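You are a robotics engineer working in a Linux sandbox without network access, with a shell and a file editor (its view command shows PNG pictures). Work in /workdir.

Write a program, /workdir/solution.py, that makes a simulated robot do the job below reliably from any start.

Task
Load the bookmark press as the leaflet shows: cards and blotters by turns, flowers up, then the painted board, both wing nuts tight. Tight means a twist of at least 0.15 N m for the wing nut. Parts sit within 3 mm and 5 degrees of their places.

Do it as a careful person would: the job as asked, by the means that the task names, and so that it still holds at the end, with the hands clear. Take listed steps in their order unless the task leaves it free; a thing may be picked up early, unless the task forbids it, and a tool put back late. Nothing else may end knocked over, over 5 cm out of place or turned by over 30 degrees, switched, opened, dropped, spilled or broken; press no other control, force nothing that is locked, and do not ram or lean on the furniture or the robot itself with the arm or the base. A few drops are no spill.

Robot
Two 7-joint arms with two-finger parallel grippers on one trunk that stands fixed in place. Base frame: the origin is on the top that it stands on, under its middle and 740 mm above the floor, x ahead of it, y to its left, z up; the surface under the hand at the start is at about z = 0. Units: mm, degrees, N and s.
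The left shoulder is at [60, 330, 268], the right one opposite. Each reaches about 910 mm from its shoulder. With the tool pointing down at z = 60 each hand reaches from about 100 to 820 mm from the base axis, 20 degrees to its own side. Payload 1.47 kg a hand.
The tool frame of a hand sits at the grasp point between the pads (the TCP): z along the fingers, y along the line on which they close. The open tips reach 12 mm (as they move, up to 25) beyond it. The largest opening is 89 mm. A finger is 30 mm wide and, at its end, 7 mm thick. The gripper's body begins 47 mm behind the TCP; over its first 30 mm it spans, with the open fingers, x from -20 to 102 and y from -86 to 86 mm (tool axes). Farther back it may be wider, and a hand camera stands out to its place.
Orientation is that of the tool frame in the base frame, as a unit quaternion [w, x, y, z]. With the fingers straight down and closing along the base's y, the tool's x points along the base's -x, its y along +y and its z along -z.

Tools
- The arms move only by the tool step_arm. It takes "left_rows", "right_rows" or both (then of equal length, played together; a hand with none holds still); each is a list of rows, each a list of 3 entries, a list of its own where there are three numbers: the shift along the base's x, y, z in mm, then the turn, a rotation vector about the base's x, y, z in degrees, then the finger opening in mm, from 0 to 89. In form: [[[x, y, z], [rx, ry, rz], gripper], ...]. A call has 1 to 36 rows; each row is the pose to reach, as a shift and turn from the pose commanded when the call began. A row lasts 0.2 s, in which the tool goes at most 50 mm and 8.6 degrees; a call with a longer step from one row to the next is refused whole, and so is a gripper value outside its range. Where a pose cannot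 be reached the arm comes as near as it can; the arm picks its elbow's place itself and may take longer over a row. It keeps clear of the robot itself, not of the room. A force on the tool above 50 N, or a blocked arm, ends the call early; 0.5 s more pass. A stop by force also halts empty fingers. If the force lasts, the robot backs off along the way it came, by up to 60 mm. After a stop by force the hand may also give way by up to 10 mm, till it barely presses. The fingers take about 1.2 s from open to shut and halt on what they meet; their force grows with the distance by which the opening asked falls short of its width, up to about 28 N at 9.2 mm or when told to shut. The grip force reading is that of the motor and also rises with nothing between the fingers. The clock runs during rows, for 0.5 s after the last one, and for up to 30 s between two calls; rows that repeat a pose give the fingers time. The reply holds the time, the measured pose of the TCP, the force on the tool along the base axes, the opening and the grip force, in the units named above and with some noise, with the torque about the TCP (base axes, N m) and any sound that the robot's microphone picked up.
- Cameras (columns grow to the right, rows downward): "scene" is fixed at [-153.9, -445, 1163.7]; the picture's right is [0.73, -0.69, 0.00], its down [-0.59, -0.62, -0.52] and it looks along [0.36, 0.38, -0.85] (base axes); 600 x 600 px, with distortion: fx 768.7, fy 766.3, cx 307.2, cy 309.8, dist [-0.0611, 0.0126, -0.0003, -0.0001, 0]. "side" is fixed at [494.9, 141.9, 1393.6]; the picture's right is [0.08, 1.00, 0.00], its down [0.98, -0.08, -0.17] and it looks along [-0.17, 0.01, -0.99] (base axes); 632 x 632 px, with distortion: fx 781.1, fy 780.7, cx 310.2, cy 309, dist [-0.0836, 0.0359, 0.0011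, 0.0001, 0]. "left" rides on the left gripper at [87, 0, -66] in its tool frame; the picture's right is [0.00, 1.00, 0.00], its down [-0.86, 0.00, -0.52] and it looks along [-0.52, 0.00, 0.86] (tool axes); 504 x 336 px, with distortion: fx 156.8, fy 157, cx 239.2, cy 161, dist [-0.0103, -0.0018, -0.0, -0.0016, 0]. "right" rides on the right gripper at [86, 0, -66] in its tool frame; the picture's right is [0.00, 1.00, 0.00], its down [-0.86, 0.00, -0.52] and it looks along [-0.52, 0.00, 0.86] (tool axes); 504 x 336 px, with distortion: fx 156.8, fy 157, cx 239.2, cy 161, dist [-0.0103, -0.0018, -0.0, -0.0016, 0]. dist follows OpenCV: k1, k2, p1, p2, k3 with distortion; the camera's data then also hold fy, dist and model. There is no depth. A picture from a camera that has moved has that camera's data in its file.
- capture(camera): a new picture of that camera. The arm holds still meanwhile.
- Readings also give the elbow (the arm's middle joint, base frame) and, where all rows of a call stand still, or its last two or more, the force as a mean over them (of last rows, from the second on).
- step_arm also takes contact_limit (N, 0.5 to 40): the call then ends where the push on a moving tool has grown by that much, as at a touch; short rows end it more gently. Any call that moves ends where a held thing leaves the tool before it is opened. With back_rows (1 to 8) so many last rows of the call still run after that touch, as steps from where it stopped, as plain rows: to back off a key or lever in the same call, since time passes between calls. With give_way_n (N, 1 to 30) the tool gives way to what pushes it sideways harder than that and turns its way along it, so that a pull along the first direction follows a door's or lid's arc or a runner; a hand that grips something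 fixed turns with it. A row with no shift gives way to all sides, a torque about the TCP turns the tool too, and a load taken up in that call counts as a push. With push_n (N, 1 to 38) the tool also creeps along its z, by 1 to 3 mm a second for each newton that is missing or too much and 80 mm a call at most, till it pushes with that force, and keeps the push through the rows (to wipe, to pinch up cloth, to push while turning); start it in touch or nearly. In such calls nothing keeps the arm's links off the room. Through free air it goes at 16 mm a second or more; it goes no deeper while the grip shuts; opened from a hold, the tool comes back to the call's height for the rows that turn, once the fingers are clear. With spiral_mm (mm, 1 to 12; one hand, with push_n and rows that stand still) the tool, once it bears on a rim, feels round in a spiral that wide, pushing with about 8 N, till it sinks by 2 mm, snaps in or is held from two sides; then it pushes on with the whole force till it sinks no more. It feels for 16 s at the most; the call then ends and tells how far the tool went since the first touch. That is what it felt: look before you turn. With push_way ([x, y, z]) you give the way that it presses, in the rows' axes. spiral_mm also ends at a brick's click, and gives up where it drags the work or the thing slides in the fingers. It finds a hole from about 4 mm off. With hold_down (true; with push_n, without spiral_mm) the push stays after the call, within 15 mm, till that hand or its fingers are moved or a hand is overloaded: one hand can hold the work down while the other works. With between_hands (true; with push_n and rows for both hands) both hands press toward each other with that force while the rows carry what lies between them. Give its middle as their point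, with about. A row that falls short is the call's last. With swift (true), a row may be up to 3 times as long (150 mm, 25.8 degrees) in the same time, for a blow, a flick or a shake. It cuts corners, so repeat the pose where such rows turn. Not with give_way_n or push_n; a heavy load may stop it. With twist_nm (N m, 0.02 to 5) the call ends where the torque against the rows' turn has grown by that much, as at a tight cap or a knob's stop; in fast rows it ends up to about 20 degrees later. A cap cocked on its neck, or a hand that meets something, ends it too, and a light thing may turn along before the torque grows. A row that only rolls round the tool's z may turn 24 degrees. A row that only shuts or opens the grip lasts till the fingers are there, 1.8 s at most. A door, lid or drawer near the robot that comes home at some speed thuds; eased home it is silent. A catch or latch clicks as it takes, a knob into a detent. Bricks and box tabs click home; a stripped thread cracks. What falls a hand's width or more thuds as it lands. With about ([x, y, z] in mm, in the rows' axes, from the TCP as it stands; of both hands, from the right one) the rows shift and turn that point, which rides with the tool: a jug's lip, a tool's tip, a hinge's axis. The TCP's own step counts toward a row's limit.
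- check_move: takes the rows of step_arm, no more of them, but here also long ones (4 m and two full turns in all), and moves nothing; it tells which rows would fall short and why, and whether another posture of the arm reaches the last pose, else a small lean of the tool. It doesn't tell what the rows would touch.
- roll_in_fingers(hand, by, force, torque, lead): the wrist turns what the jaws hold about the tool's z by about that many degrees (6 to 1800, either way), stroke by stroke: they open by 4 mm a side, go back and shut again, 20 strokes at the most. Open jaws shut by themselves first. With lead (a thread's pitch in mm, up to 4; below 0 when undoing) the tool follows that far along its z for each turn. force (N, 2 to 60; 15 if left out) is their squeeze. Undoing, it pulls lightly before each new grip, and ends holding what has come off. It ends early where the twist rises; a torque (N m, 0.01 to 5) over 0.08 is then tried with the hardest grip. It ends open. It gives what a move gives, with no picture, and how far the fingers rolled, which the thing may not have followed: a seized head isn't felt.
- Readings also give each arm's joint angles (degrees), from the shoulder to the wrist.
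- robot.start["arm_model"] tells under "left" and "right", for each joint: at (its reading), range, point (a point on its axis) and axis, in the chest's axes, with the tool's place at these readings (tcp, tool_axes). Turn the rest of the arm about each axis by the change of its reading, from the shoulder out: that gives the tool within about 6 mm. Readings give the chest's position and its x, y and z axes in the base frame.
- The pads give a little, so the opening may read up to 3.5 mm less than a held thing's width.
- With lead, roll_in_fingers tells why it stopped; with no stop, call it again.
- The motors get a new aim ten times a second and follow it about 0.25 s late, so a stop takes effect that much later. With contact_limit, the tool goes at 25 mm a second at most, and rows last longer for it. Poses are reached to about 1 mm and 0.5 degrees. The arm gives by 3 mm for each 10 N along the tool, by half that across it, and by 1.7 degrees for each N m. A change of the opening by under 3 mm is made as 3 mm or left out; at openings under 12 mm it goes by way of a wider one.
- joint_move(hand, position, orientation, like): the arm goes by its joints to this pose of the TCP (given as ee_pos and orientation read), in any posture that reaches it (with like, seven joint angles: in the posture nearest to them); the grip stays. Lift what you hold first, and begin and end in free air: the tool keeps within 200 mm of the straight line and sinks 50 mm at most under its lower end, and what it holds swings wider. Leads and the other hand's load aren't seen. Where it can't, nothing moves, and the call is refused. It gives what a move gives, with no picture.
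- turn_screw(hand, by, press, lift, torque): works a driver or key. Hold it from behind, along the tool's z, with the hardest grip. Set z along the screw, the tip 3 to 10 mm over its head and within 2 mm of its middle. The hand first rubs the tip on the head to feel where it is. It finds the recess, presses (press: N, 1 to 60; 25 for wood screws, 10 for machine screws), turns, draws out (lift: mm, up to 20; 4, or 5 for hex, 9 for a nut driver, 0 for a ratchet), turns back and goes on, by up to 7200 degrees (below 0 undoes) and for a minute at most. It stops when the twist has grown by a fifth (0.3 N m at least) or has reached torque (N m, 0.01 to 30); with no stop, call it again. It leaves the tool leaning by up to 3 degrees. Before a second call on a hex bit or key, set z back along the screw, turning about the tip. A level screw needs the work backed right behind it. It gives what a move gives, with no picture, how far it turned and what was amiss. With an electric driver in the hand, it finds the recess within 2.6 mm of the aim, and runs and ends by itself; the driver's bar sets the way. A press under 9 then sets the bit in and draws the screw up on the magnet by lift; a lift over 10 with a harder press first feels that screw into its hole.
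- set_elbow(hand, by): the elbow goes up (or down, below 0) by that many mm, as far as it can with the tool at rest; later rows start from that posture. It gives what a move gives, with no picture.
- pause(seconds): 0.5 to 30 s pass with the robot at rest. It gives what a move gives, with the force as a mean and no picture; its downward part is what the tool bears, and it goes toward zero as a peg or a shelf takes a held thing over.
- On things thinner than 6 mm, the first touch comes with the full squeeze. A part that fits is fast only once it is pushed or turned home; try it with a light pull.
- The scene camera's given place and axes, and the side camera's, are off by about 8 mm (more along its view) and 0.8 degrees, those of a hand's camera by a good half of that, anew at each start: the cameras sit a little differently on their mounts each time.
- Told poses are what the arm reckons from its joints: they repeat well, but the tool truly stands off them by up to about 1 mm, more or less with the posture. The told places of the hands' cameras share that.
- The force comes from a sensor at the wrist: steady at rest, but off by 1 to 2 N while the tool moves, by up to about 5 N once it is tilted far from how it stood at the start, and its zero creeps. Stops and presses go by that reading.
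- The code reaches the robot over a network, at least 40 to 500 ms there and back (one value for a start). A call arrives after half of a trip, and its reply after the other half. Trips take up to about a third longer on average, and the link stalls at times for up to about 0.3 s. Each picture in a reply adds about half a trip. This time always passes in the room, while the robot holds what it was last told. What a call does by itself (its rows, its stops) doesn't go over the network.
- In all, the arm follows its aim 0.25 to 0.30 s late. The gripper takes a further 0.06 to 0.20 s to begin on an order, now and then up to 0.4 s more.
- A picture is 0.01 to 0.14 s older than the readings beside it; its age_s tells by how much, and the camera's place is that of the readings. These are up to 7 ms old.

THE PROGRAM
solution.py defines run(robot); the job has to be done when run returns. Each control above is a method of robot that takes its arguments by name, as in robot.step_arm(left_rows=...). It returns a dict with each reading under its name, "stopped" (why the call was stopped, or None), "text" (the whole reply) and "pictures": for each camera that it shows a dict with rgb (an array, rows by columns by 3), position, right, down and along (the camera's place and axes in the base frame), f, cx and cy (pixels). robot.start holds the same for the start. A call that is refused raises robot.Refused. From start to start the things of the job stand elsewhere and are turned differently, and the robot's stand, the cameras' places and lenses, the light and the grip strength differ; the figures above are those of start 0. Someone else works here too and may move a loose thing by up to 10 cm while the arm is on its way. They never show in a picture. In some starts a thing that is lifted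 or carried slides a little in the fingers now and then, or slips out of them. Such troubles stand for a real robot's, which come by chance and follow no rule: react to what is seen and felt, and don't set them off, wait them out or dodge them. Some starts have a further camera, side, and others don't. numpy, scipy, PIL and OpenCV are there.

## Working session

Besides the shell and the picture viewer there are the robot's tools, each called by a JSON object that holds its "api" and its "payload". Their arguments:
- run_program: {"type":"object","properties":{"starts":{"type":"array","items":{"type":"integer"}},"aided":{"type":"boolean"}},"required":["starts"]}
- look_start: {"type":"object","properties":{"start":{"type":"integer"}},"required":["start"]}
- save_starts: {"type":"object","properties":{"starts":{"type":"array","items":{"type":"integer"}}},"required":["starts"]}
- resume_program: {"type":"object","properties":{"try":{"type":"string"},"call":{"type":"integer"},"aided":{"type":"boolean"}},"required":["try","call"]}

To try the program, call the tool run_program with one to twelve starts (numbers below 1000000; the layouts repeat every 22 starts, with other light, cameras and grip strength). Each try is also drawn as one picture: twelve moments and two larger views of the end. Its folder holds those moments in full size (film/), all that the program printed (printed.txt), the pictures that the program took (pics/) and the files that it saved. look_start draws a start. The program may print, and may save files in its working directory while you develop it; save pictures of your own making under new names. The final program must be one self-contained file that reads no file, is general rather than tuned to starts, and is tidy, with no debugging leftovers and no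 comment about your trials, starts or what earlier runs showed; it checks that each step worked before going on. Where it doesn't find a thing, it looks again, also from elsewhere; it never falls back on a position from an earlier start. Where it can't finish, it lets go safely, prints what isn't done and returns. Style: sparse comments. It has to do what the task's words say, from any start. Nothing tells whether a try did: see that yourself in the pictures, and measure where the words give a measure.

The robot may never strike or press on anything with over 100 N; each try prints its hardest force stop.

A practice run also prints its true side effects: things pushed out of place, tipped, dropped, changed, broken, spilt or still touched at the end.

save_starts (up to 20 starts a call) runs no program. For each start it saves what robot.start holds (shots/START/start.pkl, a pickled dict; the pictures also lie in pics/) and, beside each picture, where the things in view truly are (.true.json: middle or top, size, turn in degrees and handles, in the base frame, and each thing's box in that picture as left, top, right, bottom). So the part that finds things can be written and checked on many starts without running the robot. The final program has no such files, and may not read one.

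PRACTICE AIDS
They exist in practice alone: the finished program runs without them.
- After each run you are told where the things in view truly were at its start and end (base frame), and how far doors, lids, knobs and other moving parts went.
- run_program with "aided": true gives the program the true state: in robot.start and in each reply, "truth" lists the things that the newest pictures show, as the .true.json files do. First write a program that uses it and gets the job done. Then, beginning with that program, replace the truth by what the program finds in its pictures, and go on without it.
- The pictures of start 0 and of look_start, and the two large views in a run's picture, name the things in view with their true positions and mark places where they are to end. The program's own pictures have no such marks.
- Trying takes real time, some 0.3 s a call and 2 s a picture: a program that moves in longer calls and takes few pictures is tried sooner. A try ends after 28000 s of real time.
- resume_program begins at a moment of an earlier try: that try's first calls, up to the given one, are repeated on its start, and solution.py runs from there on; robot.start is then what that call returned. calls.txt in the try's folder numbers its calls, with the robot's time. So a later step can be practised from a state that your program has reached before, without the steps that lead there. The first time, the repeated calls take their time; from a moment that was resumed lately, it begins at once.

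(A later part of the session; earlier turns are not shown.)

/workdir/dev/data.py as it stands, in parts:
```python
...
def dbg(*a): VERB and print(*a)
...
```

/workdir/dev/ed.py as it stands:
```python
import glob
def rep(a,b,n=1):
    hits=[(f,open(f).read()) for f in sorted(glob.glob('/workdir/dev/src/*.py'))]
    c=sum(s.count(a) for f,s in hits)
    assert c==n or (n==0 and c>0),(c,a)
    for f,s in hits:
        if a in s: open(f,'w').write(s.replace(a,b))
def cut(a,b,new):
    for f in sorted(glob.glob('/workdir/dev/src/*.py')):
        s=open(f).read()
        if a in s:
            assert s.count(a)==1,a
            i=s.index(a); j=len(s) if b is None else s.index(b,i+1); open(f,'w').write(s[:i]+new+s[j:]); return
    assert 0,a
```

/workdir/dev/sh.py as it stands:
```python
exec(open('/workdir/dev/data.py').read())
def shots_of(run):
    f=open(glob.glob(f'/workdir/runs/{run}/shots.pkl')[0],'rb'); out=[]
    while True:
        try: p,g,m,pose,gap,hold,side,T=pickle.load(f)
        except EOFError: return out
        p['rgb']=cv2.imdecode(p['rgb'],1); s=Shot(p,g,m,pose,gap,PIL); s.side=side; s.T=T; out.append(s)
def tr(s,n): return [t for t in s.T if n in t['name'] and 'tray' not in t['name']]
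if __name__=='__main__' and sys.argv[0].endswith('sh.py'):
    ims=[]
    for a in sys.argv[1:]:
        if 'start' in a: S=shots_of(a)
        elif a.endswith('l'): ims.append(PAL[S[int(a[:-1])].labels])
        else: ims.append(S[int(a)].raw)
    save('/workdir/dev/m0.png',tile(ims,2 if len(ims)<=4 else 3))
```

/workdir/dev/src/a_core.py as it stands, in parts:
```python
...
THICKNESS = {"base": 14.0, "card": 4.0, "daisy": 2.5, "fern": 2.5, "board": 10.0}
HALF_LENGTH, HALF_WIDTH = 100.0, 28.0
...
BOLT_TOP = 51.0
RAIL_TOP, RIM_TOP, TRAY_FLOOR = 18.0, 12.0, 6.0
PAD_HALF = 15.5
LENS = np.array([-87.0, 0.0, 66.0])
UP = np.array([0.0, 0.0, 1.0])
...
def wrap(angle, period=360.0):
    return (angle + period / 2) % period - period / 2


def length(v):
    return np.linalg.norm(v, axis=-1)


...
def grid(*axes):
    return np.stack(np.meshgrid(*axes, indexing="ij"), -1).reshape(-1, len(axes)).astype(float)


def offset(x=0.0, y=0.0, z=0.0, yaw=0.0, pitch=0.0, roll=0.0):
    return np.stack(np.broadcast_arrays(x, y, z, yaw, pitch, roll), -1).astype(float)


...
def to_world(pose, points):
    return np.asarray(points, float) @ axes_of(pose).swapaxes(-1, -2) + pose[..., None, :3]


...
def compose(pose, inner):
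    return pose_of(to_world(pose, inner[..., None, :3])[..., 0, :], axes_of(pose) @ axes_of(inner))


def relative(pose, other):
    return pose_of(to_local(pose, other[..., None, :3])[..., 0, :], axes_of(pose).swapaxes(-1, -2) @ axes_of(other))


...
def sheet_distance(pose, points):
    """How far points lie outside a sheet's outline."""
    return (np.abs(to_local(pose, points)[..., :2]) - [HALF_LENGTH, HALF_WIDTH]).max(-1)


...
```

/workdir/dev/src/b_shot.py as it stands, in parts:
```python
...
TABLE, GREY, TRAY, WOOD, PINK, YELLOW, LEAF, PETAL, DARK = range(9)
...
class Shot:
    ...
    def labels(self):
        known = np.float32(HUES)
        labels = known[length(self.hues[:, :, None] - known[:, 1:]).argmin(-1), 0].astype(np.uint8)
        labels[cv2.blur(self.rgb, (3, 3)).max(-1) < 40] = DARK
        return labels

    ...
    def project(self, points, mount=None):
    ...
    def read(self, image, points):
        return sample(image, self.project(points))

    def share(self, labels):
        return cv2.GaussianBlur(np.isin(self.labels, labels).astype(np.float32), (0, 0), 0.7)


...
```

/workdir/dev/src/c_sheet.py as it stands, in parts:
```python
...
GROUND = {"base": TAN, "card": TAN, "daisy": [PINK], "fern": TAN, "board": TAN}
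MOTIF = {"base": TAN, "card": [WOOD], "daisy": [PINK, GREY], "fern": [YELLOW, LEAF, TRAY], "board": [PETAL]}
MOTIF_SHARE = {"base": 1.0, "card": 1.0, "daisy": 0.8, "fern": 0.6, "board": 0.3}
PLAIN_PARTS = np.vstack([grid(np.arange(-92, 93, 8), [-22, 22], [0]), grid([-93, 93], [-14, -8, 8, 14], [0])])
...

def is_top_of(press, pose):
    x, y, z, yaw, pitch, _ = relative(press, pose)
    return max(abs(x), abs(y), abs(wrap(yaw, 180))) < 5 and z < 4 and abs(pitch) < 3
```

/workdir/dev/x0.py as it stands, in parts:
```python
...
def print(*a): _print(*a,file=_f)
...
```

```bash
cd /workdir && cat > dev/nat.py <<'EOF'
import glob,re,sys
for f in sorted(sum([glob.glob(f'/workdir/runs/{p}_*/out.txt') for p in sys.argv[1:]],[])):
    L=open(f).read().splitlines(); press=''; step=''
    for i,l in enumerate(L):
        if l.startswith('press ') and "'T'" in l: press=l[l.index("('T'"):]
        if l.startswith('STEP'): step=l[5:22]
        if l.startswith('TROUBLE') and ('nut' not in step and 'wing' not in step) and ('slipped' in l or 'askew' in l or 'held' in l or 'left the' in l or 'no longer' in l):
            mv=[x for x in L[max(0,i-8):i] if x.startswith('  l') or x.startswith('  r')]
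            nx=[x for x in L[i:i+400] if x.startswith('sheet ')]
            print(f.split('/')[3],step,'|',l[8:30],'|',mv[-1][2:70] if mv else '','| P',press,'|',nx[0][6:] if nx else 'none')
EOF
python dev/nat.py 017 018 019 021 022 023 | cut -c1-260; grep -h 'did not arrive (stopped' runs/023*/out.txt | cut -c40-200 | sed 's/row [0-9]*//' | sort | uniq -c
```

```text
017_start7 taking the painte | the right hand did not | r 134.5 [ 504.9 -203.9 127. -110.36 0.29 -0.22] 49.6 [-0.3, 0.3, -0. | P ('T', [292.0, 150.0, 25.0], -17.0, 0) | [301.61 527.83 20.62 88.97 0.03 0.26] ('T', [302.0, 528.0, 20.0], -91.0, 0)
017_start7 layer 2 (daisy) r | the left hand did not  | l 490.9 [280.3 283.6 126.8 169.79 -0.12 -0.1 ] 49.6 [-0.2, -0.8, 0.0 | P ('T', [292.0, 150.0, 25.0], -17.0, 0) | [305.46 290.48 1.8 -1.09 -0.22 0.61] ('T', [306.0, 291.0, 1.0], -1.0, 0)
018_start0 layer 4 (fern) re | the right hand did not | r 468.4 [ 379.3 -113.5 73.1 89.68 -3.56 0.01] 51.3 [0.6, -0.4, -0.8] | P ('T', [312.0, 151.0, 25.0], -97.0, 0) | none
018_start18 taking the painte | the right hand did not | r 138.3 [ 391.1 -513.3 125.1 108.17 -4.01 -0.07] 49.6 [0.0, 0.0, 0.0 | P ('T', [349.0, -154.0, 25.0], 91.0, 0) | [ 404.38 -531.1 31.2 92.82 -4.36 2.09] ('T', [404.0, -531.0, 25.0], 93.0, 5)
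018_start18 layer 1 (card) re | the left hand did not  | l 234.2 [ 350.1 -150. 76.1 -89.19 0.33 -0.16] 51.2 [-0.2, -0.3, 0.2] | P ('T', [349.0, -154.0, 25.0], 91.0, 0) | [271.35 116.69 22.06 96.45 -0.1 -0.36] ('T', [272.0, 117.0, 20.0], -84.0, 0)
018_start7 layer 2 (daisy) r | the right hand did not | r 195.2 [218.7 -59.9 125.1 -89.11 0.16 0.16] 51.2 [0.1, 0.0, -0.3] 0 | P ('T', [292.0, 150.0, 25.0], -17.0, 0) | [219.13 -72.11 20.34 85.54 -0.03 -0.07] ('T', [219.0, -73.0, 19.0], -94.0, 0)
018_start7 layer 6 (board) r | the board is askew in  | r 438.7 [295.6 150. 101.6 162.86 0.02 0.11] 56.0 [0.1, -0.2, -0.7] 0 | P ('T', [292.0, 151.0, 25.0], -17.0, 0) | [370.49 300.82 12.64 0.16 -0.14 -0.01] ('T', [370.0, 300.0, 6.0], -180.0, 0)
019_start0 layer 1 (card) re | the card slipped out | l 324.1 [314.1 146.4 76.2 82.78 0.32 -0.02] 49.8 [0.4, 0.1, -0.1] 0. | P ('T', [313.0, 151.0, 25.0], -97.0, 0) | [311.04 150.57 24.87 83.85 2.5 -21.73] ('T', [321.0, 150.0, 44.0], -94.0, 56)
019_start18 thin real 115 | the right hand did not | r 198.2 [283. 339.2 67.3 179.66 0. 0.11] 49.6 [0.3, -0.1, -0.2] 0.0  | P ('T', [349.0, -154.0, 25.0], 91.0, 0) | [279.4 334.17 3.01 -1.31 0.24 -0.24] ('T', [280.0, 334.0, 1.0], 179.0, 0)
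019_start18 thin real 115 | the right hand did not | r 344.1 [508.9 133.1 105.8 89.84 0.16 -0. ] 49.6 [0.7, -0.1, -0.2] 0 | P ('T', [349.0, -154.0, 25.0], 91.0, 0) | [520.4 203.07 3.46 90.62 -0.1 -0.33] ('T', [521.0, 202.0, 1.0], -89.0, 0)
019_start18 thin real 115 | the right hand did not | r 416.9 [417.2 263.3 105.2 -51.85 -0.2 -0.16] 49.6 [0.2, -0.3, -0.1] | P ('T', [349.0, -154.0, 25.0], 91.0, 0) | [439.74 242.08 10. 121.28 1.37 8.67] ('T', [441.0, 241.0, 10.0], -59.0, 17)
021_start0 layer 3 (card) re | the left hand did not  | l 321.9 [ 339.6 365. 126.8 -140.59 0.44 -0.21] 50.9 [0.1, 0.0, 0.1]  | P ('T', [313.0, 151.0, 25.0], -97.0, 0) | [340.26 387.26 22.14 55.79 -3.47 1.03] ('T', [341.0, 387.0, 20.0], -124.0, 4)
021_start0 layer 4 (fern) re | the left hand did not  | l 956.0 [ 342.7 -48.2 129.3 -121.85 -0.06 0.1 ] 51.3 [0.1, -0.6, -0. | P ('T', [313.0, 151.0, 25.0], -97.0, 0) | none
021_start18 layer 2 (daisy) r | the right hand did not | r 234.2 [ 349.7 -176.8 107.4 -104.7 0.09 0.07] 58.4 [0.2, 0.2, 0.1]  | P ('T', [349.0, -154.0, 25.0], 91.0, 0) | none
021_start18 layer 2 (daisy) r | the daisy slipped out | r 236.9 [ 270.6 -467. 60.1 -89.19 0.23 1.38] 50.4 [0.1, 0.0, 0.0] 0. | P ('T', [349.0, -154.0, 25.0], 91.0, 0) | none
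021_start4 layer 4 (fern) re | the fern is askew in t | r 467.2 [369. 103.3 91.8 167.71 0.11 -0.01] 56.0 [-0.3, -0.1, 0.3] 0 | P ('T', [366.0, 104.0, 25.0], 168.0, 0) | [ 377.46 -129.27 20.54 89.44 0.01 -1.33] ('T', [378.0, -129.0, 19.0], 90.0, 0)
021_start4 layer 4 (fern) re | the fern is askew in t | l 574.1 [368.7 102.3 92.3 166.79 -0.25 -0.2 ] 56.0 [-0.1, 0.8, 0.1]  | P ('T', [366.0, 104.0, 25.0], 168.0, 0) | [ 376.97 -129.69 20.69 88.99 0.3 0.95] ('T', [378.0, -129.0, 19.0], 90.0, 0)
021_start4 layer 4 (fern) re | the fern is askew in t | l 694.7 [369.2 102.5 92.9 166.9 0.03 0.23] 56.0 [-0.4, 1.3, -0.2] -0 | P ('T', [366.0, 104.0, 25.0], 168.0, 0) | [ 377.32 -129.54 20.69 89.14 -0.04 -0.93] ('T', [378.0, -129.0, 19.0], 89.0, 0)
021_start6 layer 4 (fern) re | the fern is askew in t | r 384.6 [ 243.9 132.8 92.1 -159.38 0.11 0.02] 56.2 [0.0, -0.3, 0.0]  | P ('T', [240.0, 131.0, 25.0], 20.0, 0) | [ 377.53 -130.23 20.7 89.13 0.03 -0.53] ('T', [378.0, -130.0, 19.0], -91.0, 0)
021_start7 layer 4 (fern) re | the right hand did not | r 335.5 [ 320.9 5.9 115.1 -131.44 -0.45 0.17] 50.4 [0.0, 0.1, 0.1] - | P ('T', [292.0, 151.0, 25.0], -17.0, 0) | [312.87 -33.48 21.02 64.4 -0.02 -1.19] ('T', [312.0, -34.0, 19.0], -115.0, 0)
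021_start7 layer 4 (fern) re | the fern is askew in t | r 418.2 [298.6 150. 97.6 161.94 0.64 -0.33] 56.0 [0.0, 0.1, 0.0] 0.0 | P ('T', [292.0, 151.0, 25.0], -17.0, 0) | [307. -30.64 20.13 64.49 -0.2 0.63] ('T', [307.0, -31.0, 19.0], -116.0, 0)
021_start7 layer 4 (fern) re | the fern is askew in t | l 503.1 [297.1 150.1 96.6 162.39 0.17 -0.37] 56.0 [0.2, 0.0, 0.2] 0. | P ('T', [292.0, 151.0, 25.0], -17.0, 0) | [306.21 -32.61 21.1 64.49 0.37 -1.91] ('T', [306.0, -33.0, 19.0], -116.0, 0)
021_start7 layer 4 (fern) re | the fern is askew in t | l 593.2 [295.2 151.4 97.1 162.05 -0.43 0.18] 56.0 [0.6, -0.1, 0.2] 0 | P ('T', [292.0, 151.0, 25.0], -17.0, 0) | [307.43 -30.57 20.48 64.21 4.05 -2.33] ('T', [307.0, -31.0, 19.0], 65.0, 4)
021_start7 layer 4 (fern) re | the fern is askew in t | l 1090.1 [316.9 144.2 96.4 162.75 0.15 0.21] 56.0 [0.6, -1.1, -0.1]  | P ('T', [292.0, 151.0, 25.0], -17.0, 0) | none
022_start18 taking the painte | the right hand did not | r 176.4 [ 113. -585.6 47.5 98.44 -0.16 -0.01] 49.6 [0.2, 0.0, 0.0] - | P ('T', [349.0, -154.0, 25.0], 91.0, 0) | [357.07 126.87 22.35 96.62 0.16 1.32] ('T', [357.0, 127.0, 20.0], -84.0, 0)
022_start18 layer 6 (board) r | the right hand did not | r 534.1 [ 349.4 -233.6 88.9 -121.43 0.04 0.16] 49.6 [0.5, -0.6, -0.7 | P ('T', [349.0, -155.0, 25.0], 91.0, 0) | [ 374.02 -289.64 17.19 10.93 -0.08 -11.81] ('T', [374.0, -291.0, 12.0], -169.0, 13)
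022_start2 layer 6 (board) r | the right hand did not | r 590.8 [ 349.5 -157.9 86.6 -164.71 -0.05 0.34] 51.1 [0.3, -0.2, -0. | P ('T', [323.0, 97.0, 25.0], 17.0, 0) | [ 343.33 -254.48 17.95 14.63 -0.7 4.59] ('T', [343.0, -255.0, 12.0], -165.0, 0)
022_start7 layer 4 (fern) re | the fern slipped out | r 441.2 [295.7 149.1 82.5 164.02 0.11 -0.02] 50.4 [-0.3, 0.0, 0.2] - | P ('T', [292.0, 150.0, 25.0], -17.0, 0) | [332.88 -54.77 17.3 17.46 -3.63 9.36] ('T', [332.0, -55.0, 16.0], 17.0, 8)
023_start16 layer 5 (card) re | the left hand did not  | l 427.2 [373.7 132.7 85.4 73.58 -0.39 0.14] 50.1 [-0.6, -0.8, -0.2]  | P ('T', [380.0, 106.0, 25.0], -110.0, 0) | [367.04 199.86 27.36 78.66 2.81 -17.88] ('T', [368.0, 200.0, 24.0], -102.0, 16)
023_start2 layer 1 (card) re | the card slipped out | l 261.4 [ 328.1 98.2 71.3 -162.4 0.28 -0.3 ] 51.1 [0.0, 0.2, -0.3] 0 | P ('T', [324.0, 97.0, 25.0], 17.0, 0) | [ 259.16 -183.76 21.03 103.19 -0.13 -1.26] ('T', [259.0, -184.0, 19.0], -77.0, 0)
      5 stopped in  (right hand): the held thing left the tool; the commanded pose is now the measured one)
      5 topped in  (left hand): the arm was blocked (forearm on something outside); the commanded pose is now the measured one)
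      5 topped in  (left hand): the held thing left the tool; the commanded pose is now the measured one)
```

```bash
cd /workdir && cp -r dev/src dev/src_029 && for s in 7 9 21; do echo == $s; grep -n 'DROP\|TROUBLE\|^STEP\|^press \|^sheet' runs/029_start$s/out.txt | cut -c1-230; done; cat runs/029_start7/printed.txt | tail -30 | cut -c1-250
```

```text
== 7
1:STEP finding the press and making room for the hands real 0
68:press left 0 [291.39 150.92 14. 162.96 0. 0. ] [ 0.35 -2.75 -4.49 -0.19 0.24 -0.08] ('T', [292.0, 150.0, 25.0], -17.0, 0)
78:press strain 0.17267834828090725
110:press right 0 [292.04 151.02 14. 163.23 0. 0. ] [-1.41 2.81 1.6 -0.05 -0.02 -0.16] ('T', [292.0, 150.0, 25.0], -17.0, 0)
111:STEP taking the painted board off the blotters real 148
128:sheet [337.28 -55.57 31.35 13.45 0.95 0.89] ('T', [337.0, -56.0, 26.0], 13.0, 1)
148:STEP layer 1 (card) real 185
163:press left 0 [291.48 150.96 14. 162.87 0. 0. ]  ('T', [292.0, 150.0, 25.0], -17.0, 0)
176:sheet [301.29 527.18 22.81 89.28 -0.33 -3.04] ('T', [302.0, 528.0, 20.0], -91.0, 0)
192:DROP 1 card [ 0.58 15.47 121.2 -0.24 -0.03 -0.23] ('T', [279.0, 119.0, 13.0], 163.0, 24) [([279.0, 119.0, 13.0], 163.0, 24)]
193:TROUBLE dropped
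246:press left 0 [291.73 150.68 14. 163.05 0. 0. ]  ('T', [292.0, 150.0, 25.0], -17.0, 0)
267:press left 0 [291.28 150.75 14. 162.92 0. 0. ]  ('T', [292.0, 150.0, 25.0], -17.0, 0)
280:sheet [215.28 528.19 22.92 89.31 -0.25 -2.83] ('T', [216.0, 529.0, 20.0], -91.0, 0)
311:press left 1 [291.54 149.25 18. 163.27 0. 0. ]  ('T', [292.0, 150.0, 25.0], -17.0, 0)
312:STEP layer 2 (daisy) real 332
327:press right 1 [292.66 149.76 18. 163.51 0. 0. ]  ('T', [292.0, 150.0, 25.0], -17.0, 0)
340:sheet [219.19 -72.03 20.55 86.21 -0.22 -1.89] ('T', [219.0, -72.0, 19.0], -94.0, 0)
356:DROP 2 daisy [ 14.83 -1.06 126.7 39.27 0.13 -0.09] ('T', [276.0, 152.0, 22.0], -157.0, 6) [([276.0, 152.0, 22.0], -157.0, 6)]
357:TROUBLE dropped
438:sheet [276.08 152.85 24.44 23.64 3.8 -5.83] ('T', [276.0, 152.0, 22.0], -157.0, 6)
458:sheet [280.32 147.14 24.52 23.72 3.82 -5.3 ] ('T', [281.0, 146.0, 23.0], -157.0, 6)
478:sheet [283.21 143.16 24.97 24.64 3.91 -5.19] ('T', [284.0, 143.0, 23.0], -156.0, 6)
499:sheet [283.48 141.08 25.11 24.76 3.98 -5.31] ('T', [284.0, 141.0, 23.0], -155.0, 6)
583:TROUBLE the daisy does not go over the bolts
655:TROUBLE the press is not to be seen
719:TROUBLE the press is not to be seen
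783:TROUBLE the press is not to be seen
== 9
1:STEP finding the press and making room for the hands real 0
68:press right 0 [ 175.33 -131.72 14. 6.1 0. 0. ] [ 4.63 1.05 2.66 -0.37 0.04 -0.07] ('T', [175.0, -132.0, 25.0], 6.0, 0)
78:press strain 1.132349159193931
88:sheet [ 175.25 -131.37 13.98 6.11 -0.23 0.89] ('T', [175.0, -132.0, 25.0], 6.0, 0)
131:press left 0 [ 135.57 -111.04 14. -173.69 0. 0. ] [ 4.97 6.38 6.67 -0.07 0.56 -0.18] ('T', [135.0, -111.0, 25.0], 6.0, 0)
164:press right 0 [ 134.73 -111.23 14. -174.09 0. 0. ] [ 5.96 0.62 2.97 -0.28 -0.33 -0.15] ('T', [135.0, -111.0, 25.0], 6.0, 0)
165:STEP taking the painted board off the blotters real 205
174:sheet [ 435.33 -441.38 25.66 76.37 -4.01 0.68] ('T', [435.0, -441.0, 20.0], -104.0, 4)
193:STEP layer 1 (card) real 243
205:press left 1 [ 135.33 -111.48 18. -173.86 0. 0. ]  ('T', [135.0, -111.0, 25.0], 6.0, 0)
218:sheet [368.46 138.73 22.14 103.1 0.4 -1.1 ] ('T', [368.0, 138.0, 20.0], -77.0, 0)
234:DROP 1 card [ -0.22 15.05 117.1 0.09 -0.11 -0.01] ('T', [134.0, -149.0, 12.0], -174.0, 22) [([134.0, -149.0, 12.0], -174.0, 22)]
235:TROUBLE dropped
293:STEP layer 2 (daisy) real 337
357:sheet [ 293.18 -329.83 20.36 89.95 -0.1 -1.48] ('T', [293.0, -330.0, 19.0], -90.0, 0)
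374:DROP 2 daisy [ 13.9 -0.97 126.6 38.89 -0. 0. ] ('T', [118.0, -113.0, 18.0], 44.0, 4) [([118.0, -113.0, 18.0], 44.0, 4)]
375:TROUBLE dropped
468:sheet [ 118.82 -113.9 21. 44.88 2.05 -4.78] ('T', [118.0, -113.0, 18.0], 44.0, 4)
490:sheet [ 117.74 -111.93 19.22 45.25 2.18 -4.63] ('T', [118.0, -113.0, 18.0], 45.0, 4)
510:sheet [ 117.4 -110.85 19.26 45.79 1.89 -3.98] ('T', [117.0, -111.0, 18.0], 45.0, 4)
530:sheet [ 115.14 -109.61 19.58 46.25 2.07 -4.16] ('T', [115.0, -110.0, 18.0], 46.0, 4)
550:sheet [ 114.46 -108.86 19.38 47.29 2.09 -4.24] ('T', [114.0, -110.0, 18.0], 47.0, 3)
562:TROUBLE the daisy does not stay in the fingers
653:sheet [ 113.94 -108.9 19.81 47.93 2.46 -3.98] ('T', [114.0, -109.0, 18.0], 47.0, 3)
673:sheet [ 112.54 -107.6 19.24 48.01 2. -3.96] ('T', [112.0, -108.0, 18.0], 48.0, 3)
693:sheet [ 109.72 -107.17 19.29 47.67 1.9 -3.99] ('T', [110.0, -107.0, 18.0], 47.0, 3)
713:sheet [ 108.87 -105.97 19.45 47.79 1.8 -2.57] ('T', [109.0, -106.0, 18.0], 47.0, 3)
733:sheet [ 106.93 -104.78 19.96 48.23 1.95 -2.8 ] ('T', [107.0, -105.0, 18.0], 48.0, 3)
745:TROUBLE the daisy does not stay in the fingers
814:sheet [ 105.62 -104.69 20.16 48.72 1.9 -3.91] ('T', [106.0, -105.0, 18.0], 49.0, 3)
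836:sheet [ 104.11 -102. 19.64 50.22 2.48 -3.06] ('T', [105.0, -102.0, 18.0], 50.0, 4)
856:sheet [102.15 -99.28 20.01 49.96 2.69 -3.24] ('T', [103.0, -100.0, 18.0], 50.0, 4)
876:sheet [ 98.64 -95.07 19.69 50.35 2.69 -3.39] ('T', [99.0, -95.0, 18.0], 50.0, 4)
896:sheet [ 96.94 -92.79 20.18 50.33 3. -3.66] ('T', [98.0, -93.0, 19.0], 50.0, 4)
908:TROUBLE the daisy does not stay in the fingers
978:sheet [ 94.9 -89.13 20.34 50.16 2.83 -5.08] ('T', [95.0, -90.0, 19.0], 50.0, 5)
1019:TROUBLE the press is not as it should be
== 21
1:STEP finding the press and making room for the hands real 0
68:press left 0 [374.09 242.88 14. 35.52 0. 0. ] [ -4.57 -3.68 -10.58 0.04 0.06 0. ] ('T', [374.0, 243.0, 25.0], -144.0, 0)
78:press strain 0.09443767028157193
116:press right 0 [374.43 242.21 14. 35.64 0. 0. ] [ 0.32 0.37 -6.46 -0.25 0.2 -0.06] ('T', [374.0, 243.0, 25.0], -144.0, 0)
117:STEP taking the painted board off the blotters real 135
133:sheet [441.28 -43.01 29.4 64.18 3.99 0.27] ('T', [441.0, -43.0, 23.0], 64.0, 4)
152:STEP layer 1 (card) real 168
166:press left 0 [374.23 242.55 14. 35.59 0. 0. ]  ('T', [374.0, 243.0, 25.0], -144.0, 0)
179:sheet [396.74 475.11 21.63 88.84 -0. 0.01] ('T', [397.0, 475.0, 20.0], -91.0, 0)
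195:DROP 1 card [ 0.62 15.23 121. -0.12 -0.14 0.07] ('T', [394.0, 212.0, 13.0], -144.0, 23) [([394.0, 212.0, 13.0], -144.0, 23)]
196:TROUBLE dropped
245:press left 1 [373.64 242.44 18. 35.5 0. 0. ]  ('T', [374.0, 243.0, 25.0], -144.0, 0)
255:STEP layer 2 (daisy) real 259
270:press right 1 [374.34 241.94 18. 35.56 0. 0. ]  ('T', [374.0, 243.0, 25.0], -144.0, 0)
283:sheet [ 292.47 -130.41 20.48 89.99 -0.15 1.06] ('T', [293.0, -130.0, 19.0], -90.0, 0)
299:DROP 2 daisy [ 14.54 -1.5 127.4 39.01 0.02 0.16] ('T', [358.0, 233.0, 18.0], -104.0, 6) [([358.0, 233.0, 18.0], -104.0, 6)]
300:TROUBLE dropped
381:sheet [358. 233.92 19.88 75.45 3.55 -6.02] ('T', [358.0, 233.0, 18.0], -104.0, 6)
401:sheet [364.61 231.27 19.46 75.33 3.6 -4.15] ('T', [365.0, 231.0, 18.0], -105.0, 6)
421:sheet [363.13 231.47 19.66 75.33 3.55 -4.61] ('T', [363.0, 231.0, 18.0], -105.0, 6)
441:sheet [360.2 231.79 19.15 75.15 3.91 -4.71] ('T', [361.0, 232.0, 18.0], -105.0, 6)
461:sheet [358.34 232.6 18.66 74.88 4.21 -4.8 ] ('T', [358.0, 232.0, 18.0], -105.0, 6)
473:TROUBLE the daisy does not stay in the fingers
555:sheet [355.8 233.42 19.53 74.69 3.96 -6.66] ('T', [356.0, 233.0, 18.0], -105.0, 6)
576:sheet [368.89 220.44 20.14 78.92 0.32 0.38] ('T', [369.0, 220.0, 19.0], -101.0, 0)
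661:TROUBLE the daisy does not go over the bolts
714:TROUBLE the press is not to be seen
771:TROUBLE the press is not to be seen
Looking again: dropped.
Looking again: dropped.
Looking again: the daisy does not go over the bolts.
Looking again: the press is not to be seen.
Looking again: the press is not to be seen.
Stopped: the press is not to be seen. Not done: layer 2 (daisy), layer 3 (card), layer 4 (fern), layer 5 (card), layer 6 (board).
```

```bash
cd /workdir && sed -n 460,512p runs/029_start9/out.txt | grep -v elbow | cut -c1-250; python - <<'EOF'
exec(open('dev/sh.py').read().split("if __name__")[0])
for r in ('029_start7','029_start9','029_start21'):
    S=shots_of(r); print(r,len(S))
EOF
```

```text
shot 79
  l 563.3 [ 125. -140.8 109.9 165.99 0.03 0.23] 88.9 [0.1, -0.2, -0.2] -0.01   
  raised [ 37.1 14.5 46.2 125.2 -14.6 45.3 78.9] [ 125.2 -140.5 110.1 166.22 0.04 0.34]
shot 80
fit daisy 2 [ 148. -114.65 36.78 -166.21 11.11 28.7 ] 0.07 0.53 0.75
fit daisy 2 [ 118.82 -113.9 21. 44.88 2.05 -4.78] 0.96 0.99 0.95
sheet [ 118.82 -113.9 21. 44.88 2.05 -4.78] ('T', [118.0, -113.0, 18.0], 44.0, 4)
  l 568.7 [ 283.7 -123.6 106.1 80.51 0.09 0.07] 66.0 [0.6, 0.2, 0.1] 0.0   
  l 571.8 [ 116.6 -115.6 79.9 45.07 2. -0.04] 66.0 [0.8, 0.4, 0.6] 0.0   
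  raised [ 33. 13.9 49.1 133.1 -14.7 37.3 -42.1] [ 117.1 -116.1 79.9 45.07 2.15 -0.1 ]
grasp [-4. -1.15 13.75 -0. -0. 4.78] [0.73 0.86 0.97 0.94 0.89 0.69 0.53 0.34 0.46 0.62 0.53 0.5 0.5 0.5 0.5 0.5 0.5 0.5 ]
shot 81
fit daisy 1 [ 118.16 -112.42 20.35 44.84 2.08 -4.78] 1.0 1.0 0.93
  l 574.4 [ 117.2 -116.4 56.9 45.07 2.15 -0.1 ] 66.0 [0.6, 0.2, 0.2] 0.0   
  l 576.6 [ 116.2 -117. 37.9 45.07 2.09 -0.25] 66.0 [0.7, 0.1, 0.7] 0.0 {'contact_limit': 4} stopped in row 6 (left hand): touch 
  l 578.5 [ 116.5 -117.1 37.6 45.02 1.96 -0.55] 66.4 [0.1, 0.0, 4.6] 0.01 {'push_n': 5}  
  l 580.9 [ 118. -119.2 41.3 44.92 2.09 -0.25] 48.4 [2.5, -0.7, 9.5] -0.01 {'push_n': 8}  
  l 583.0 [ 118.2 -118.8 42. 44.92 2.15 -0.1 ] 65.6 [0.5, 0.4, 0.0] -0.01   
  l 584.1 [ 116.3 -116.4 67.4 44.92 2.19 -0.21] 65.6 [0.7, -0.2, -0.1] -0.01   
  l 585.5 [ 116.2 -116.3 67.2 44.92 2.19 -0.21] 88.9 [0.6, 0.0, 0.0] 0.0   
  l 586.9 [ 105.6 -102.2 109.9 44.77 -0.26 0.02] 88.9 [0.7, 0.2, 0.7] 0.0   
shot 82
  l 590.0 [ 176.4 -101.9 149.3 84.89 -0.08 -0.08] 88.9 [0.7, 1.1, 0.0] 0.0   
shot 83
fit daisy 2 [ 117.74 -111.93 19.22 45.25 2.18 -4.63] 0.99 1.0 0.93
sheet [ 117.74 -111.93 19.22 45.25 2.18 -4.63] ('T', [118.0, -113.0, 18.0], 45.0, 4)
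  l 594.4 [ 117.2 -114.1 78.6 45.18 1.98 0.33] 65.6 [0.3, -0.1, -0.1] 0.0   
grasp [-4. -1.11 13.76 -0. -0. 4.63] [0.74 0.86 0.98 0.93 0.89 0.81 0.65 0.45 0.55 0.63 0.53 0.5 0.5 0.5 0.5 0.5 0.52 0.5 ]
shot 84
fit daisy 1 [ 117.74 -111.9 19.41 45.29 2.16 -4.62] 0.99 1.0 0.95
  l 595.9 [ 116.3 -114.4 54.5 45.18 1.98 0.33] 65.6 [0.1, 0.3, 0.5] 0.0   
  l 598.0 [ 115.7 -114.5 38.4 45.18 2.02 0.22] 66.0 [0.3, 0.2, 0.9] -0.02 {'contact_limit': 4} stopped in row 6 (left hand): touch 
  l 599.8 [ 116.4 -115.5 37.7 45.18 2.05 -0.14] 66.4 [0.3, -0.1, 4.6] 0.01 {'push_n': 5}  
  l 602.3 [ 117.9 -117.4 41.6 45.43 2.24 -0.3 ] 48.8 [2.5, -1.6, 7.5] 0.0 {'push_n': 8}  
  l 604.4 [ 118.2 -117.3 41.9 45.43 2.3 -0.15] 66.0 [0.4, 0.2, 0.1] 0.0   
  l 605.7 [ 116. -113.9 67.2 45.43 2.3 -0.15] 66.0 [0.4, 0.0, 0.1] -0.01   
  l 606.9 [ 115.8 -114.1 67.2 45.43 2.3 -0.15] 88.9 [0.3, 0.0, 0.0] 0.0   
  l 608.3 [ 104.3 -100.2 109.5 45.03 -0.11 -0.04] 88.9 [0.4, 0.0, 0.2] 0.0   
shot 85
  l 611.5 [ 198.8 -100.3 149.8 84.89 0.08 0.08] 88.9 [0.3, 0.0, 0.2] 0.0   
shot 86
fit daisy 2 [ 117.4 -110.85 19.26 45.79 1.89 -3.98] 0.94 0.98 0.94
sheet [ 117.4 -110.85 19.26 45.79 1.89 -3.98] ('T', [117.0, -111.0, 18.0], 45.0, 4)
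  l 616.0 [ 115.3 -113.7 78.1 45.54 1.7 0.09] 66.0 [0.2, 0.1, 0.3] 0.0   
029_start7 138
029_start9 163
029_start21 135
```

```bash
cd /workdir && python - <<'EOF'
exec(open('dev/ed.py').read())
cut('def is_top_of(press, pose):',None,'''def is_top_of(press, pose):
    x, y, z, yaw, pitch, _ = relative(press, pose)
    return max(abs(x), abs(y), abs(wrap(yaw, 180))) < 5 and z < 4 and abs(pitch) < 3


def sheet_points(inset, counts=(9, 4)):
    return grid(np.linspace(-1, 1, counts[0]), np.linspace(-1, 1, counts[1]), [0]) * [HALF_LENGTH - inset, HALF_WIDTH - inset, 0]


def telltale_images(shot, kind, press, under):
    """For a sheet at the press: what speaks for it, against it where the press can't hide it, and against it anywhere."""
    def silhouette(depth):
        corners = shot.project(to_world(press, sheet_points(-1, (2, 2)) - [[[0, 0, 0]], [[0, 0, depth]]]))
        return cv2.fillConvexPoly(np.zeros(shot.labels.shape, np.float32), cv2.convexHull(np.int32(corners.reshape(-1, 2) + 0.5)), 1)

    top, whole = silhouette(0), silhouette(press[2])
    own, others = set(TINTS[kind]), set(TINTS[under])
    ground = shot.share(GROUND[kind] + TINTS[kind])
    foreign = (1 - ground - shot.share([GREY, DARK])) * (1 - whole)
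    images = np.dstack([ground * (1 - whole) + shot.share(list(own - others)) * top,
                        foreign + shot.share(list(others - own)) * top, foreign])
    return np.pad(images[1:-1, 1:-1], ((1, 1), (1, 1), (0, 0)))


def fit_fallen(shots, kind, press, under):
    """The pose of a sheet that lies on the press or close beside it, or None."""
    images = [telltale_images(shot, kind, press, under) for shot in shots]
    thickness = THICKNESS[kind]
    random = np.random.default_rng(0)

    def settled(poses):
        points = to_world(poses, sheet_points(0, (7, 7)) - thickness * UP)
        distances = sheet_distance(press, points)
        poses[:, 2] += np.maximum(0, (press[2] * (distances < -1) - points[..., 2]).max(1))
        return poses[distances.min(1) < FINGER_ROOM]

    def scores(poses, blur):
        inside = to_world(poses, sheet_points(blur) - thickness / 2 * UP)
        rim = sheet_points(-blur)
        outside = to_world(poses, rim[sheet_distance(offset(), rim) > 0] - thickness / 2 * UP)
        total = 0
        for shot, image in zip(shots, images):
            sign, high, low = np.moveaxis(shot.read(image, inside), -1, 0)
            total += ((sign - 1.5 * np.where(inside[..., 2] > press[2], high, low)).mean(1)
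                      - 0.5 * shot.read(image, outside)[..., 0].mean(1))
        return total / len(shots) - poses[:, 2] / 500

    poses = random.normal(0, [70, 45, 1, 35, 6, 25], (16000, 6))
    poses[:, 2] = random.choice([0, 0, 0, 30, BOLT_TOP], len(poses)) + thickness - press[2]
    poses = settled(compose(press, poses))
    for blur, keep in zip(np.geomspace(7, 1.5, 12), np.geomspace(150, 4, 12).astype(int)):
        rated = scores(poses, blur)
        best = poses[np.argsort(-rated)[:keep]]
        spread = blur * np.array([1, 0.7, 0.8, 0.5, 0.4, 1.2]) * random.random((1200, 1))
        poses = np.vstack([best, settled(compose(best[random.integers(keep, size=1200)], random.normal(0, spread)))])
    dbg('fallen', kind, relative(press, best[0]), round(rated.max(), 2))
    return best[0] if rated.max() > 0.1 and not is_top_of(press, best[0]) else None
''')
rep('''MOTIF_SHARE = {''','''TINTS = {"base": [WOOD], "card": [WOOD], "daisy": [PINK], "fern": [YELLOW, LEAF], "board": [WOOD, PETAL]}
MOTIF_SHARE = {''')
rep('PAD_HALF = 15.5\n','PAD_HALF, FINGER_ROOM = 15.5, 14.0\n')
EOF
cat > dev/t13.py <<'EOF'
exec(open('/workdir/dev/sh.py').read().split("if __name__")[0])
VERB=1
for r in ('029_start7','029_start9','029_start21'):
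    S=shots_of(r); L=open(f'/workdir/runs/{r}/out.txt').read().splitlines()
    last=[]; lay=0
    for l in L:
        if l.startswith('shot'): last.append(int(l.split()[1]))
        if l.startswith('DROP'): lay=int(l.split()[1])
        if l.startswith('press ') and '[' in l: P=np.array(l[l.index('[')+1:l.index(']')].split(),float); P[2]=14
        if (l.startswith('press ') and '[' in l or l.startswith('sheet')) and len(last)>=2:
            sh=[S[k] for k in last[-2:]]
            if length(sh[0].hand[:2]-P[:2])>160: continue
            kind='card' if lay<2 else 'daisy'
            t=time.time(); f=fit_fallen(sh,kind,P,'base')
            T=[(t_['centre'],t_['yaw'],t_['tilt']) for t_ in tr(sh[-1],kind) if length(np.array(t_['centre'][:2])-P[:2])<120]
            print('   ',r,last[-2:],f,T,round(time.time()-t,1))
EOF
python dev/t13.py
```

```text
fallen card [-12.34  82.88  13.93  13.81   1.29 -57.1 ] 0.25
    029_start7 [13, 14] [278.9   68.06  27.93 176.77   1.29 -57.1 ] [] 0.6
fallen card [-192.01  -10.21   20.27   33.37  -16.72   -3.58] 0.2
    029_start7 [20, 21] [ 478.83  105.4    34.27 -163.4   -16.72   -3.58] [] 0.5
fallen card [-0.85  0.84  4.01 -0.04 -0.01 -0.  ] -0.04
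    029_start7 [26, 27] None [] 0.5
fallen card [  2.43  36.81   2.95   0.03   0.01 -28.64] 0.5
    029_start7 [41, 42] [278.67 116.18  16.95 163.08   0.01 -28.64] [([279.0, 119.0, 13.0], 163.0, 24)] 0.5
fallen card [  2.92  35.14   1.89  -0.34   0.37 -24.46] 0.44
    029_start7 [43, 44] [278.17 118.01  15.89 162.58   0.37 -24.46] [([279.0, 119.0, 13.0], 163.0, 24)] 0.5
fallen card [  1.94  38.98   3.72  -0.09   0.57 -17.83] 0.57
    029_start7 [51, 52] [278.46 112.48  17.72 163.18   0.57 -17.83] [([292.0, 150.0, 21.0], 163.0, 11), ([278.0, 114.0, 14.0], 163.0, 13)] 0.5
fallen card [  2.63  43.89   3.51  -0.25  -0.14 -29.48] 0.6
    029_start7 [53, 54] [277.68 108.43  17.51 163.26  -0.14 -29.48] [([292.0, 150.0, 21.0], 163.0, 11), ([278.0, 114.0, 14.0], 163.0, 13)] 0.5
fallen daisy [15.86  1.48  9.84 40.46 -4.44  2.36] 0.66
    029_start7 [72, 73] [ 277.03  152.84   23.84 -156.03   -4.44    2.36] [([276.0, 152.0, 22.0], -157.0, 6)] 0.5
fallen daisy [10.83  6.49 11.01 40.56 -3.82  2.75] 0.72
    029_start7 [75, 76] [ 280.44  146.61   25.01 -155.93   -3.82    2.75] [([281.0, 146.0, 23.0], -157.0, 6)] 0.5
fallen daisy [ 5.4   7.89 11.34 41.27 -4.66  3.79] 0.68
    029_start7 [78, 79] [ 285.24  143.73   25.34 -155.22   -4.66    3.79] [([284.0, 143.0, 23.0], -156.0, 6)] 0.5
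fallen daisy [ 5.07 10.72 11.89 41.51 -4.74  2.62] 0.68
    029_start7 [81, 82] [ 284.75  140.93   25.89 -154.98   -4.74    2.62] [([284.0, 141.0, 23.0], -155.0, 6)] 0.5
fallen card [-209.13   -5.67   23.63   35.16  -14.83   17.92] 0.16
    029_start9 [13, 14] [ -32.02 -159.58   37.63   41.26  -14.83   17.92] [] 0.5
fallen card [-211.12  -30.26   65.61    6.57  -13.01  -25.23] 0.44
    029_start9 [15, 16] [ -31.38 -184.24   79.61   12.67  -13.01  -25.23] [] 0.5
fallen card [193.33  18.06  21.71  17.96  15.4   11.09] 0.52
    029_start9 [23, 24] [ -54.61 -150.24   35.71 -155.73   15.4    11.09] [] 0.5
fallen card [210.08 -68.88  22.36 -34.12  13.9   18.56] 0.23
    029_start9 [30, 31] [-81.32 -64.35  36.36 151.79  13.9   18.56] [] 0.5
fallen card [195.06 -84.19  30.92 -27.56  20.12  -2.08] 0.51
    029_start9 [36, 37] [-67.62 -48.64  44.92 158.58  20.12  -2.08] [] 0.5
fallen daisy [17.42  1.91  7.14 38.24 -0.5   2.75] 0.66
    029_start9 [79, 80] [ 118.22 -115.24   21.14 -135.62   -0.5     2.75] [([118.0, -113.0, 18.0], 44.0, 4)] 0.5
fallen daisy [17.78 -0.72  4.97 39.36 -2.01  1.96] 0.71
    029_start9 [82, 83] [ 117.58 -112.67   18.97 -134.5    -2.01    1.96] [([118.0, -113.0, 18.0], 45.0, 4)] 0.5
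fallen daisy [18.08 -1.74  4.4  39.65 -1.97  2.76] 0.66
    029_start9 [85, 86] [ 117.17 -111.69   18.4  -134.21   -1.97    2.76] [([117.0, -111.0, 18.0], 45.0, 4)] 0.5
fallen daisy [20.24 -3.22  5.13 40.18 -1.38  1.32] 0.69
    029_start9 [88, 89] [ 114.86 -110.45   19.13 -133.68   -1.38    1.32] [([115.0, -110.0, 18.0], 46.0, 4)] 0.5
fallen daisy [20.49 -4.46  5.68 41.37 -2.17  2.48] 0.71
    029_start9 [91, 92] [ 114.48 -109.24   19.68 -132.49   -2.17    2.48] [([114.0, -110.0, 18.0], 47.0, 3)] 0.5
fallen daisy [22.84 -2.22  6.2  40.64 -0.08  0.93] 0.67
    029_start9 [106, 107] [ 112.38 -111.71   20.2  -133.22   -0.08    0.93] [([114.0, -109.0, 18.0], 47.0, 3)] 0.5
fallen daisy [22.45 -5.69  5.38 42.09 -1.96  2.99] 0.7
    029_start9 [109, 110] [ 112.4  -108.22   19.38 -131.77   -1.96    2.99] [([112.0, -108.0, 18.0], 48.0, 3)] 0.5
fallen daisy [25.49 -6.41  5.92 41.68 -1.51  2.32] 0.69
    029_start9 [112, 113] [ 109.3  -107.83   19.92 -132.18   -1.51    2.32] [([110.0, -107.0, 18.0], 47.0, 3)] 0.5
fallen daisy [26.85 -7.35  4.86 42.24 -0.83  5.19] 0.69
    029_start9 [115, 116] [ 107.84 -107.04   18.86 -131.62   -0.83    5.19] [([109.0, -106.0, 18.0], 47.0, 3)] 0.5
fallen daisy [28.02 -9.85  6.   42.35 -2.04  5.34] 0.71
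    029_start9 [118, 119] [ 106.42 -104.68   20.   -131.51   -2.04    5.34] [([107.0, -105.0, 18.0], 48.0, 3)] 0.5
fallen daisy [29.93 -8.38  6.24 41.43  0.18  1.05] 0.65
    029_start9 [131, 132] [ 104.68 -106.35   20.24 -132.43    0.18    1.05] [([106.0, -105.0, 18.0], 49.0, 3)] 0.5
fallen daisy [ 30.42 -12.59   5.42  44.49  -2.17   3.91] 0.71
    029_start9 [134, 135] [ 103.74 -102.22   19.42 -129.37   -2.17    3.91] [([105.0, -102.0, 18.0], 50.0, 4)] 0.5
fallen daisy [ 31.5  -16.32   5.84  44.26  -3.18   4.26] 0.7
    029_start9 [137, 138] [ 102.27  -98.63   19.84 -129.6    -3.18    4.26] [([103.0, -100.0, 18.0], 50.0, 4)] 0.5
fallen daisy [ 34.7  -21.01   6.04  44.5   -3.61   5.08] 0.71
    029_start9 [140, 141] [  98.58  -94.3    20.04 -129.36   -3.61    5.08] [([99.0, -95.0, 18.0], 50.0, 4)] 0.5
fallen daisy [ 36.79 -22.01   5.56  44.37  -2.51   4.47] 0.7
    029_start9 [143, 144] [  96.4   -93.53   19.56 -129.49   -2.51    4.47] [([98.0, -93.0, 19.0], 50.0, 4)] 0.5
fallen daisy [ 38.8  -25.16   6.07  43.31  -1.55   1.71] 0.62
    029_start9 [156, 157] [  94.06  -90.61   20.07 -130.55   -1.55    1.71] [([95.0, -90.0, 19.0], 50.0, 5)] 0.6
fallen card [ 44.62 111.03  50.13 -46.   -10.81  11.2 ] 0.19
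    029_start21 [13, 14] [345.9  359.17  64.13 -10.48 -10.81  11.2 ] [] 0.5
fallen card [152.29 -75.9   21.58 -57.09  16.28  -5.65] 0.06
    029_start21 [20, 21] None [] 0.5
fallen card [ 1.6   0.57  4.28 -0.16 -0.    0.17] -0.04
    029_start21 [26, 27] None [] 0.5
fallen card [ -1.26 -38.44   1.31   0.08   0.03  24.51] 0.64
    029_start21 [41, 42] [394.94 210.42  15.31  35.58   0.03  24.51] [([394.0, 212.0, 13.0], -144.0, 23)] 0.5
fallen card [ -1.2  -38.4    1.95  -0.33   0.    26.09] 0.5
    029_start21 [43, 44] [395.7  210.    15.95  35.23   0.    26.09] [([394.0, 212.0, 13.0], -144.0, 23)] 0.5
fallen daisy [-16.78   3.2    6.35  40.26   3.38  -2.33] 0.68
    029_start21 [62, 63] [358.82 234.78  20.35  75.82   3.38  -2.33] [([358.0, 233.0, 18.0], -104.0, 6)] 0.5
fallen daisy [-13.32  -1.85   5.94  40.01   3.98  -5.7 ] 0.71
    029_start21 [65, 66] [364.58 232.69  19.94  75.57   3.98  -5.7 ] [([365.0, 231.0, 18.0], -105.0, 6)] 0.5
fallen daisy [-13.82  -0.49   5.36  39.8    4.91  -5.79] 0.7
    029_start21 [68, 69] [363.38 233.5   19.36  75.36   4.91  -5.79] [([363.0, 231.0, 18.0], -105.0, 6)] 0.5
fallen daisy [-16.1    1.01   5.63  39.79   4.7   -4.76] 0.71
    029_start21 [71, 72] [360.66 233.39  19.63  75.35   4.7   -4.76] [([361.0, 232.0, 18.0], -105.0, 6)] 0.5
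fallen daisy [-17.33   2.67   5.53  39.19   4.84  -5.7 ] 0.69
    029_start21 [74, 75] [358.69 234.04  19.53  74.75   4.84  -5.7 ] [([358.0, 232.0, 18.0], -105.0, 6)] 0.5
fallen daisy [-18.58   4.32   6.01  39.56   4.29  -3.02] 0.66
    029_start21 [89, 90] [356.71 234.65  20.01  75.12   4.29  -3.02] [([356.0, 233.0, 18.0], -105.0, 6)] 0.5
fallen daisy [-16.7  -13.98   6.01  43.55   0.04  -2.14] 0.67
    029_start21 [92, 93] [368.88 220.86  20.01  79.11   0.04  -2.14] [([369.0, 220.0, 19.0], -101.0, 0)] 0.5
```

```bash
cd /workdir && python dev/sh.py 029_start7 13 13l 14 029_start9 23 23l 24 029_start21 41 41l 13
```

```text
(no output)
```

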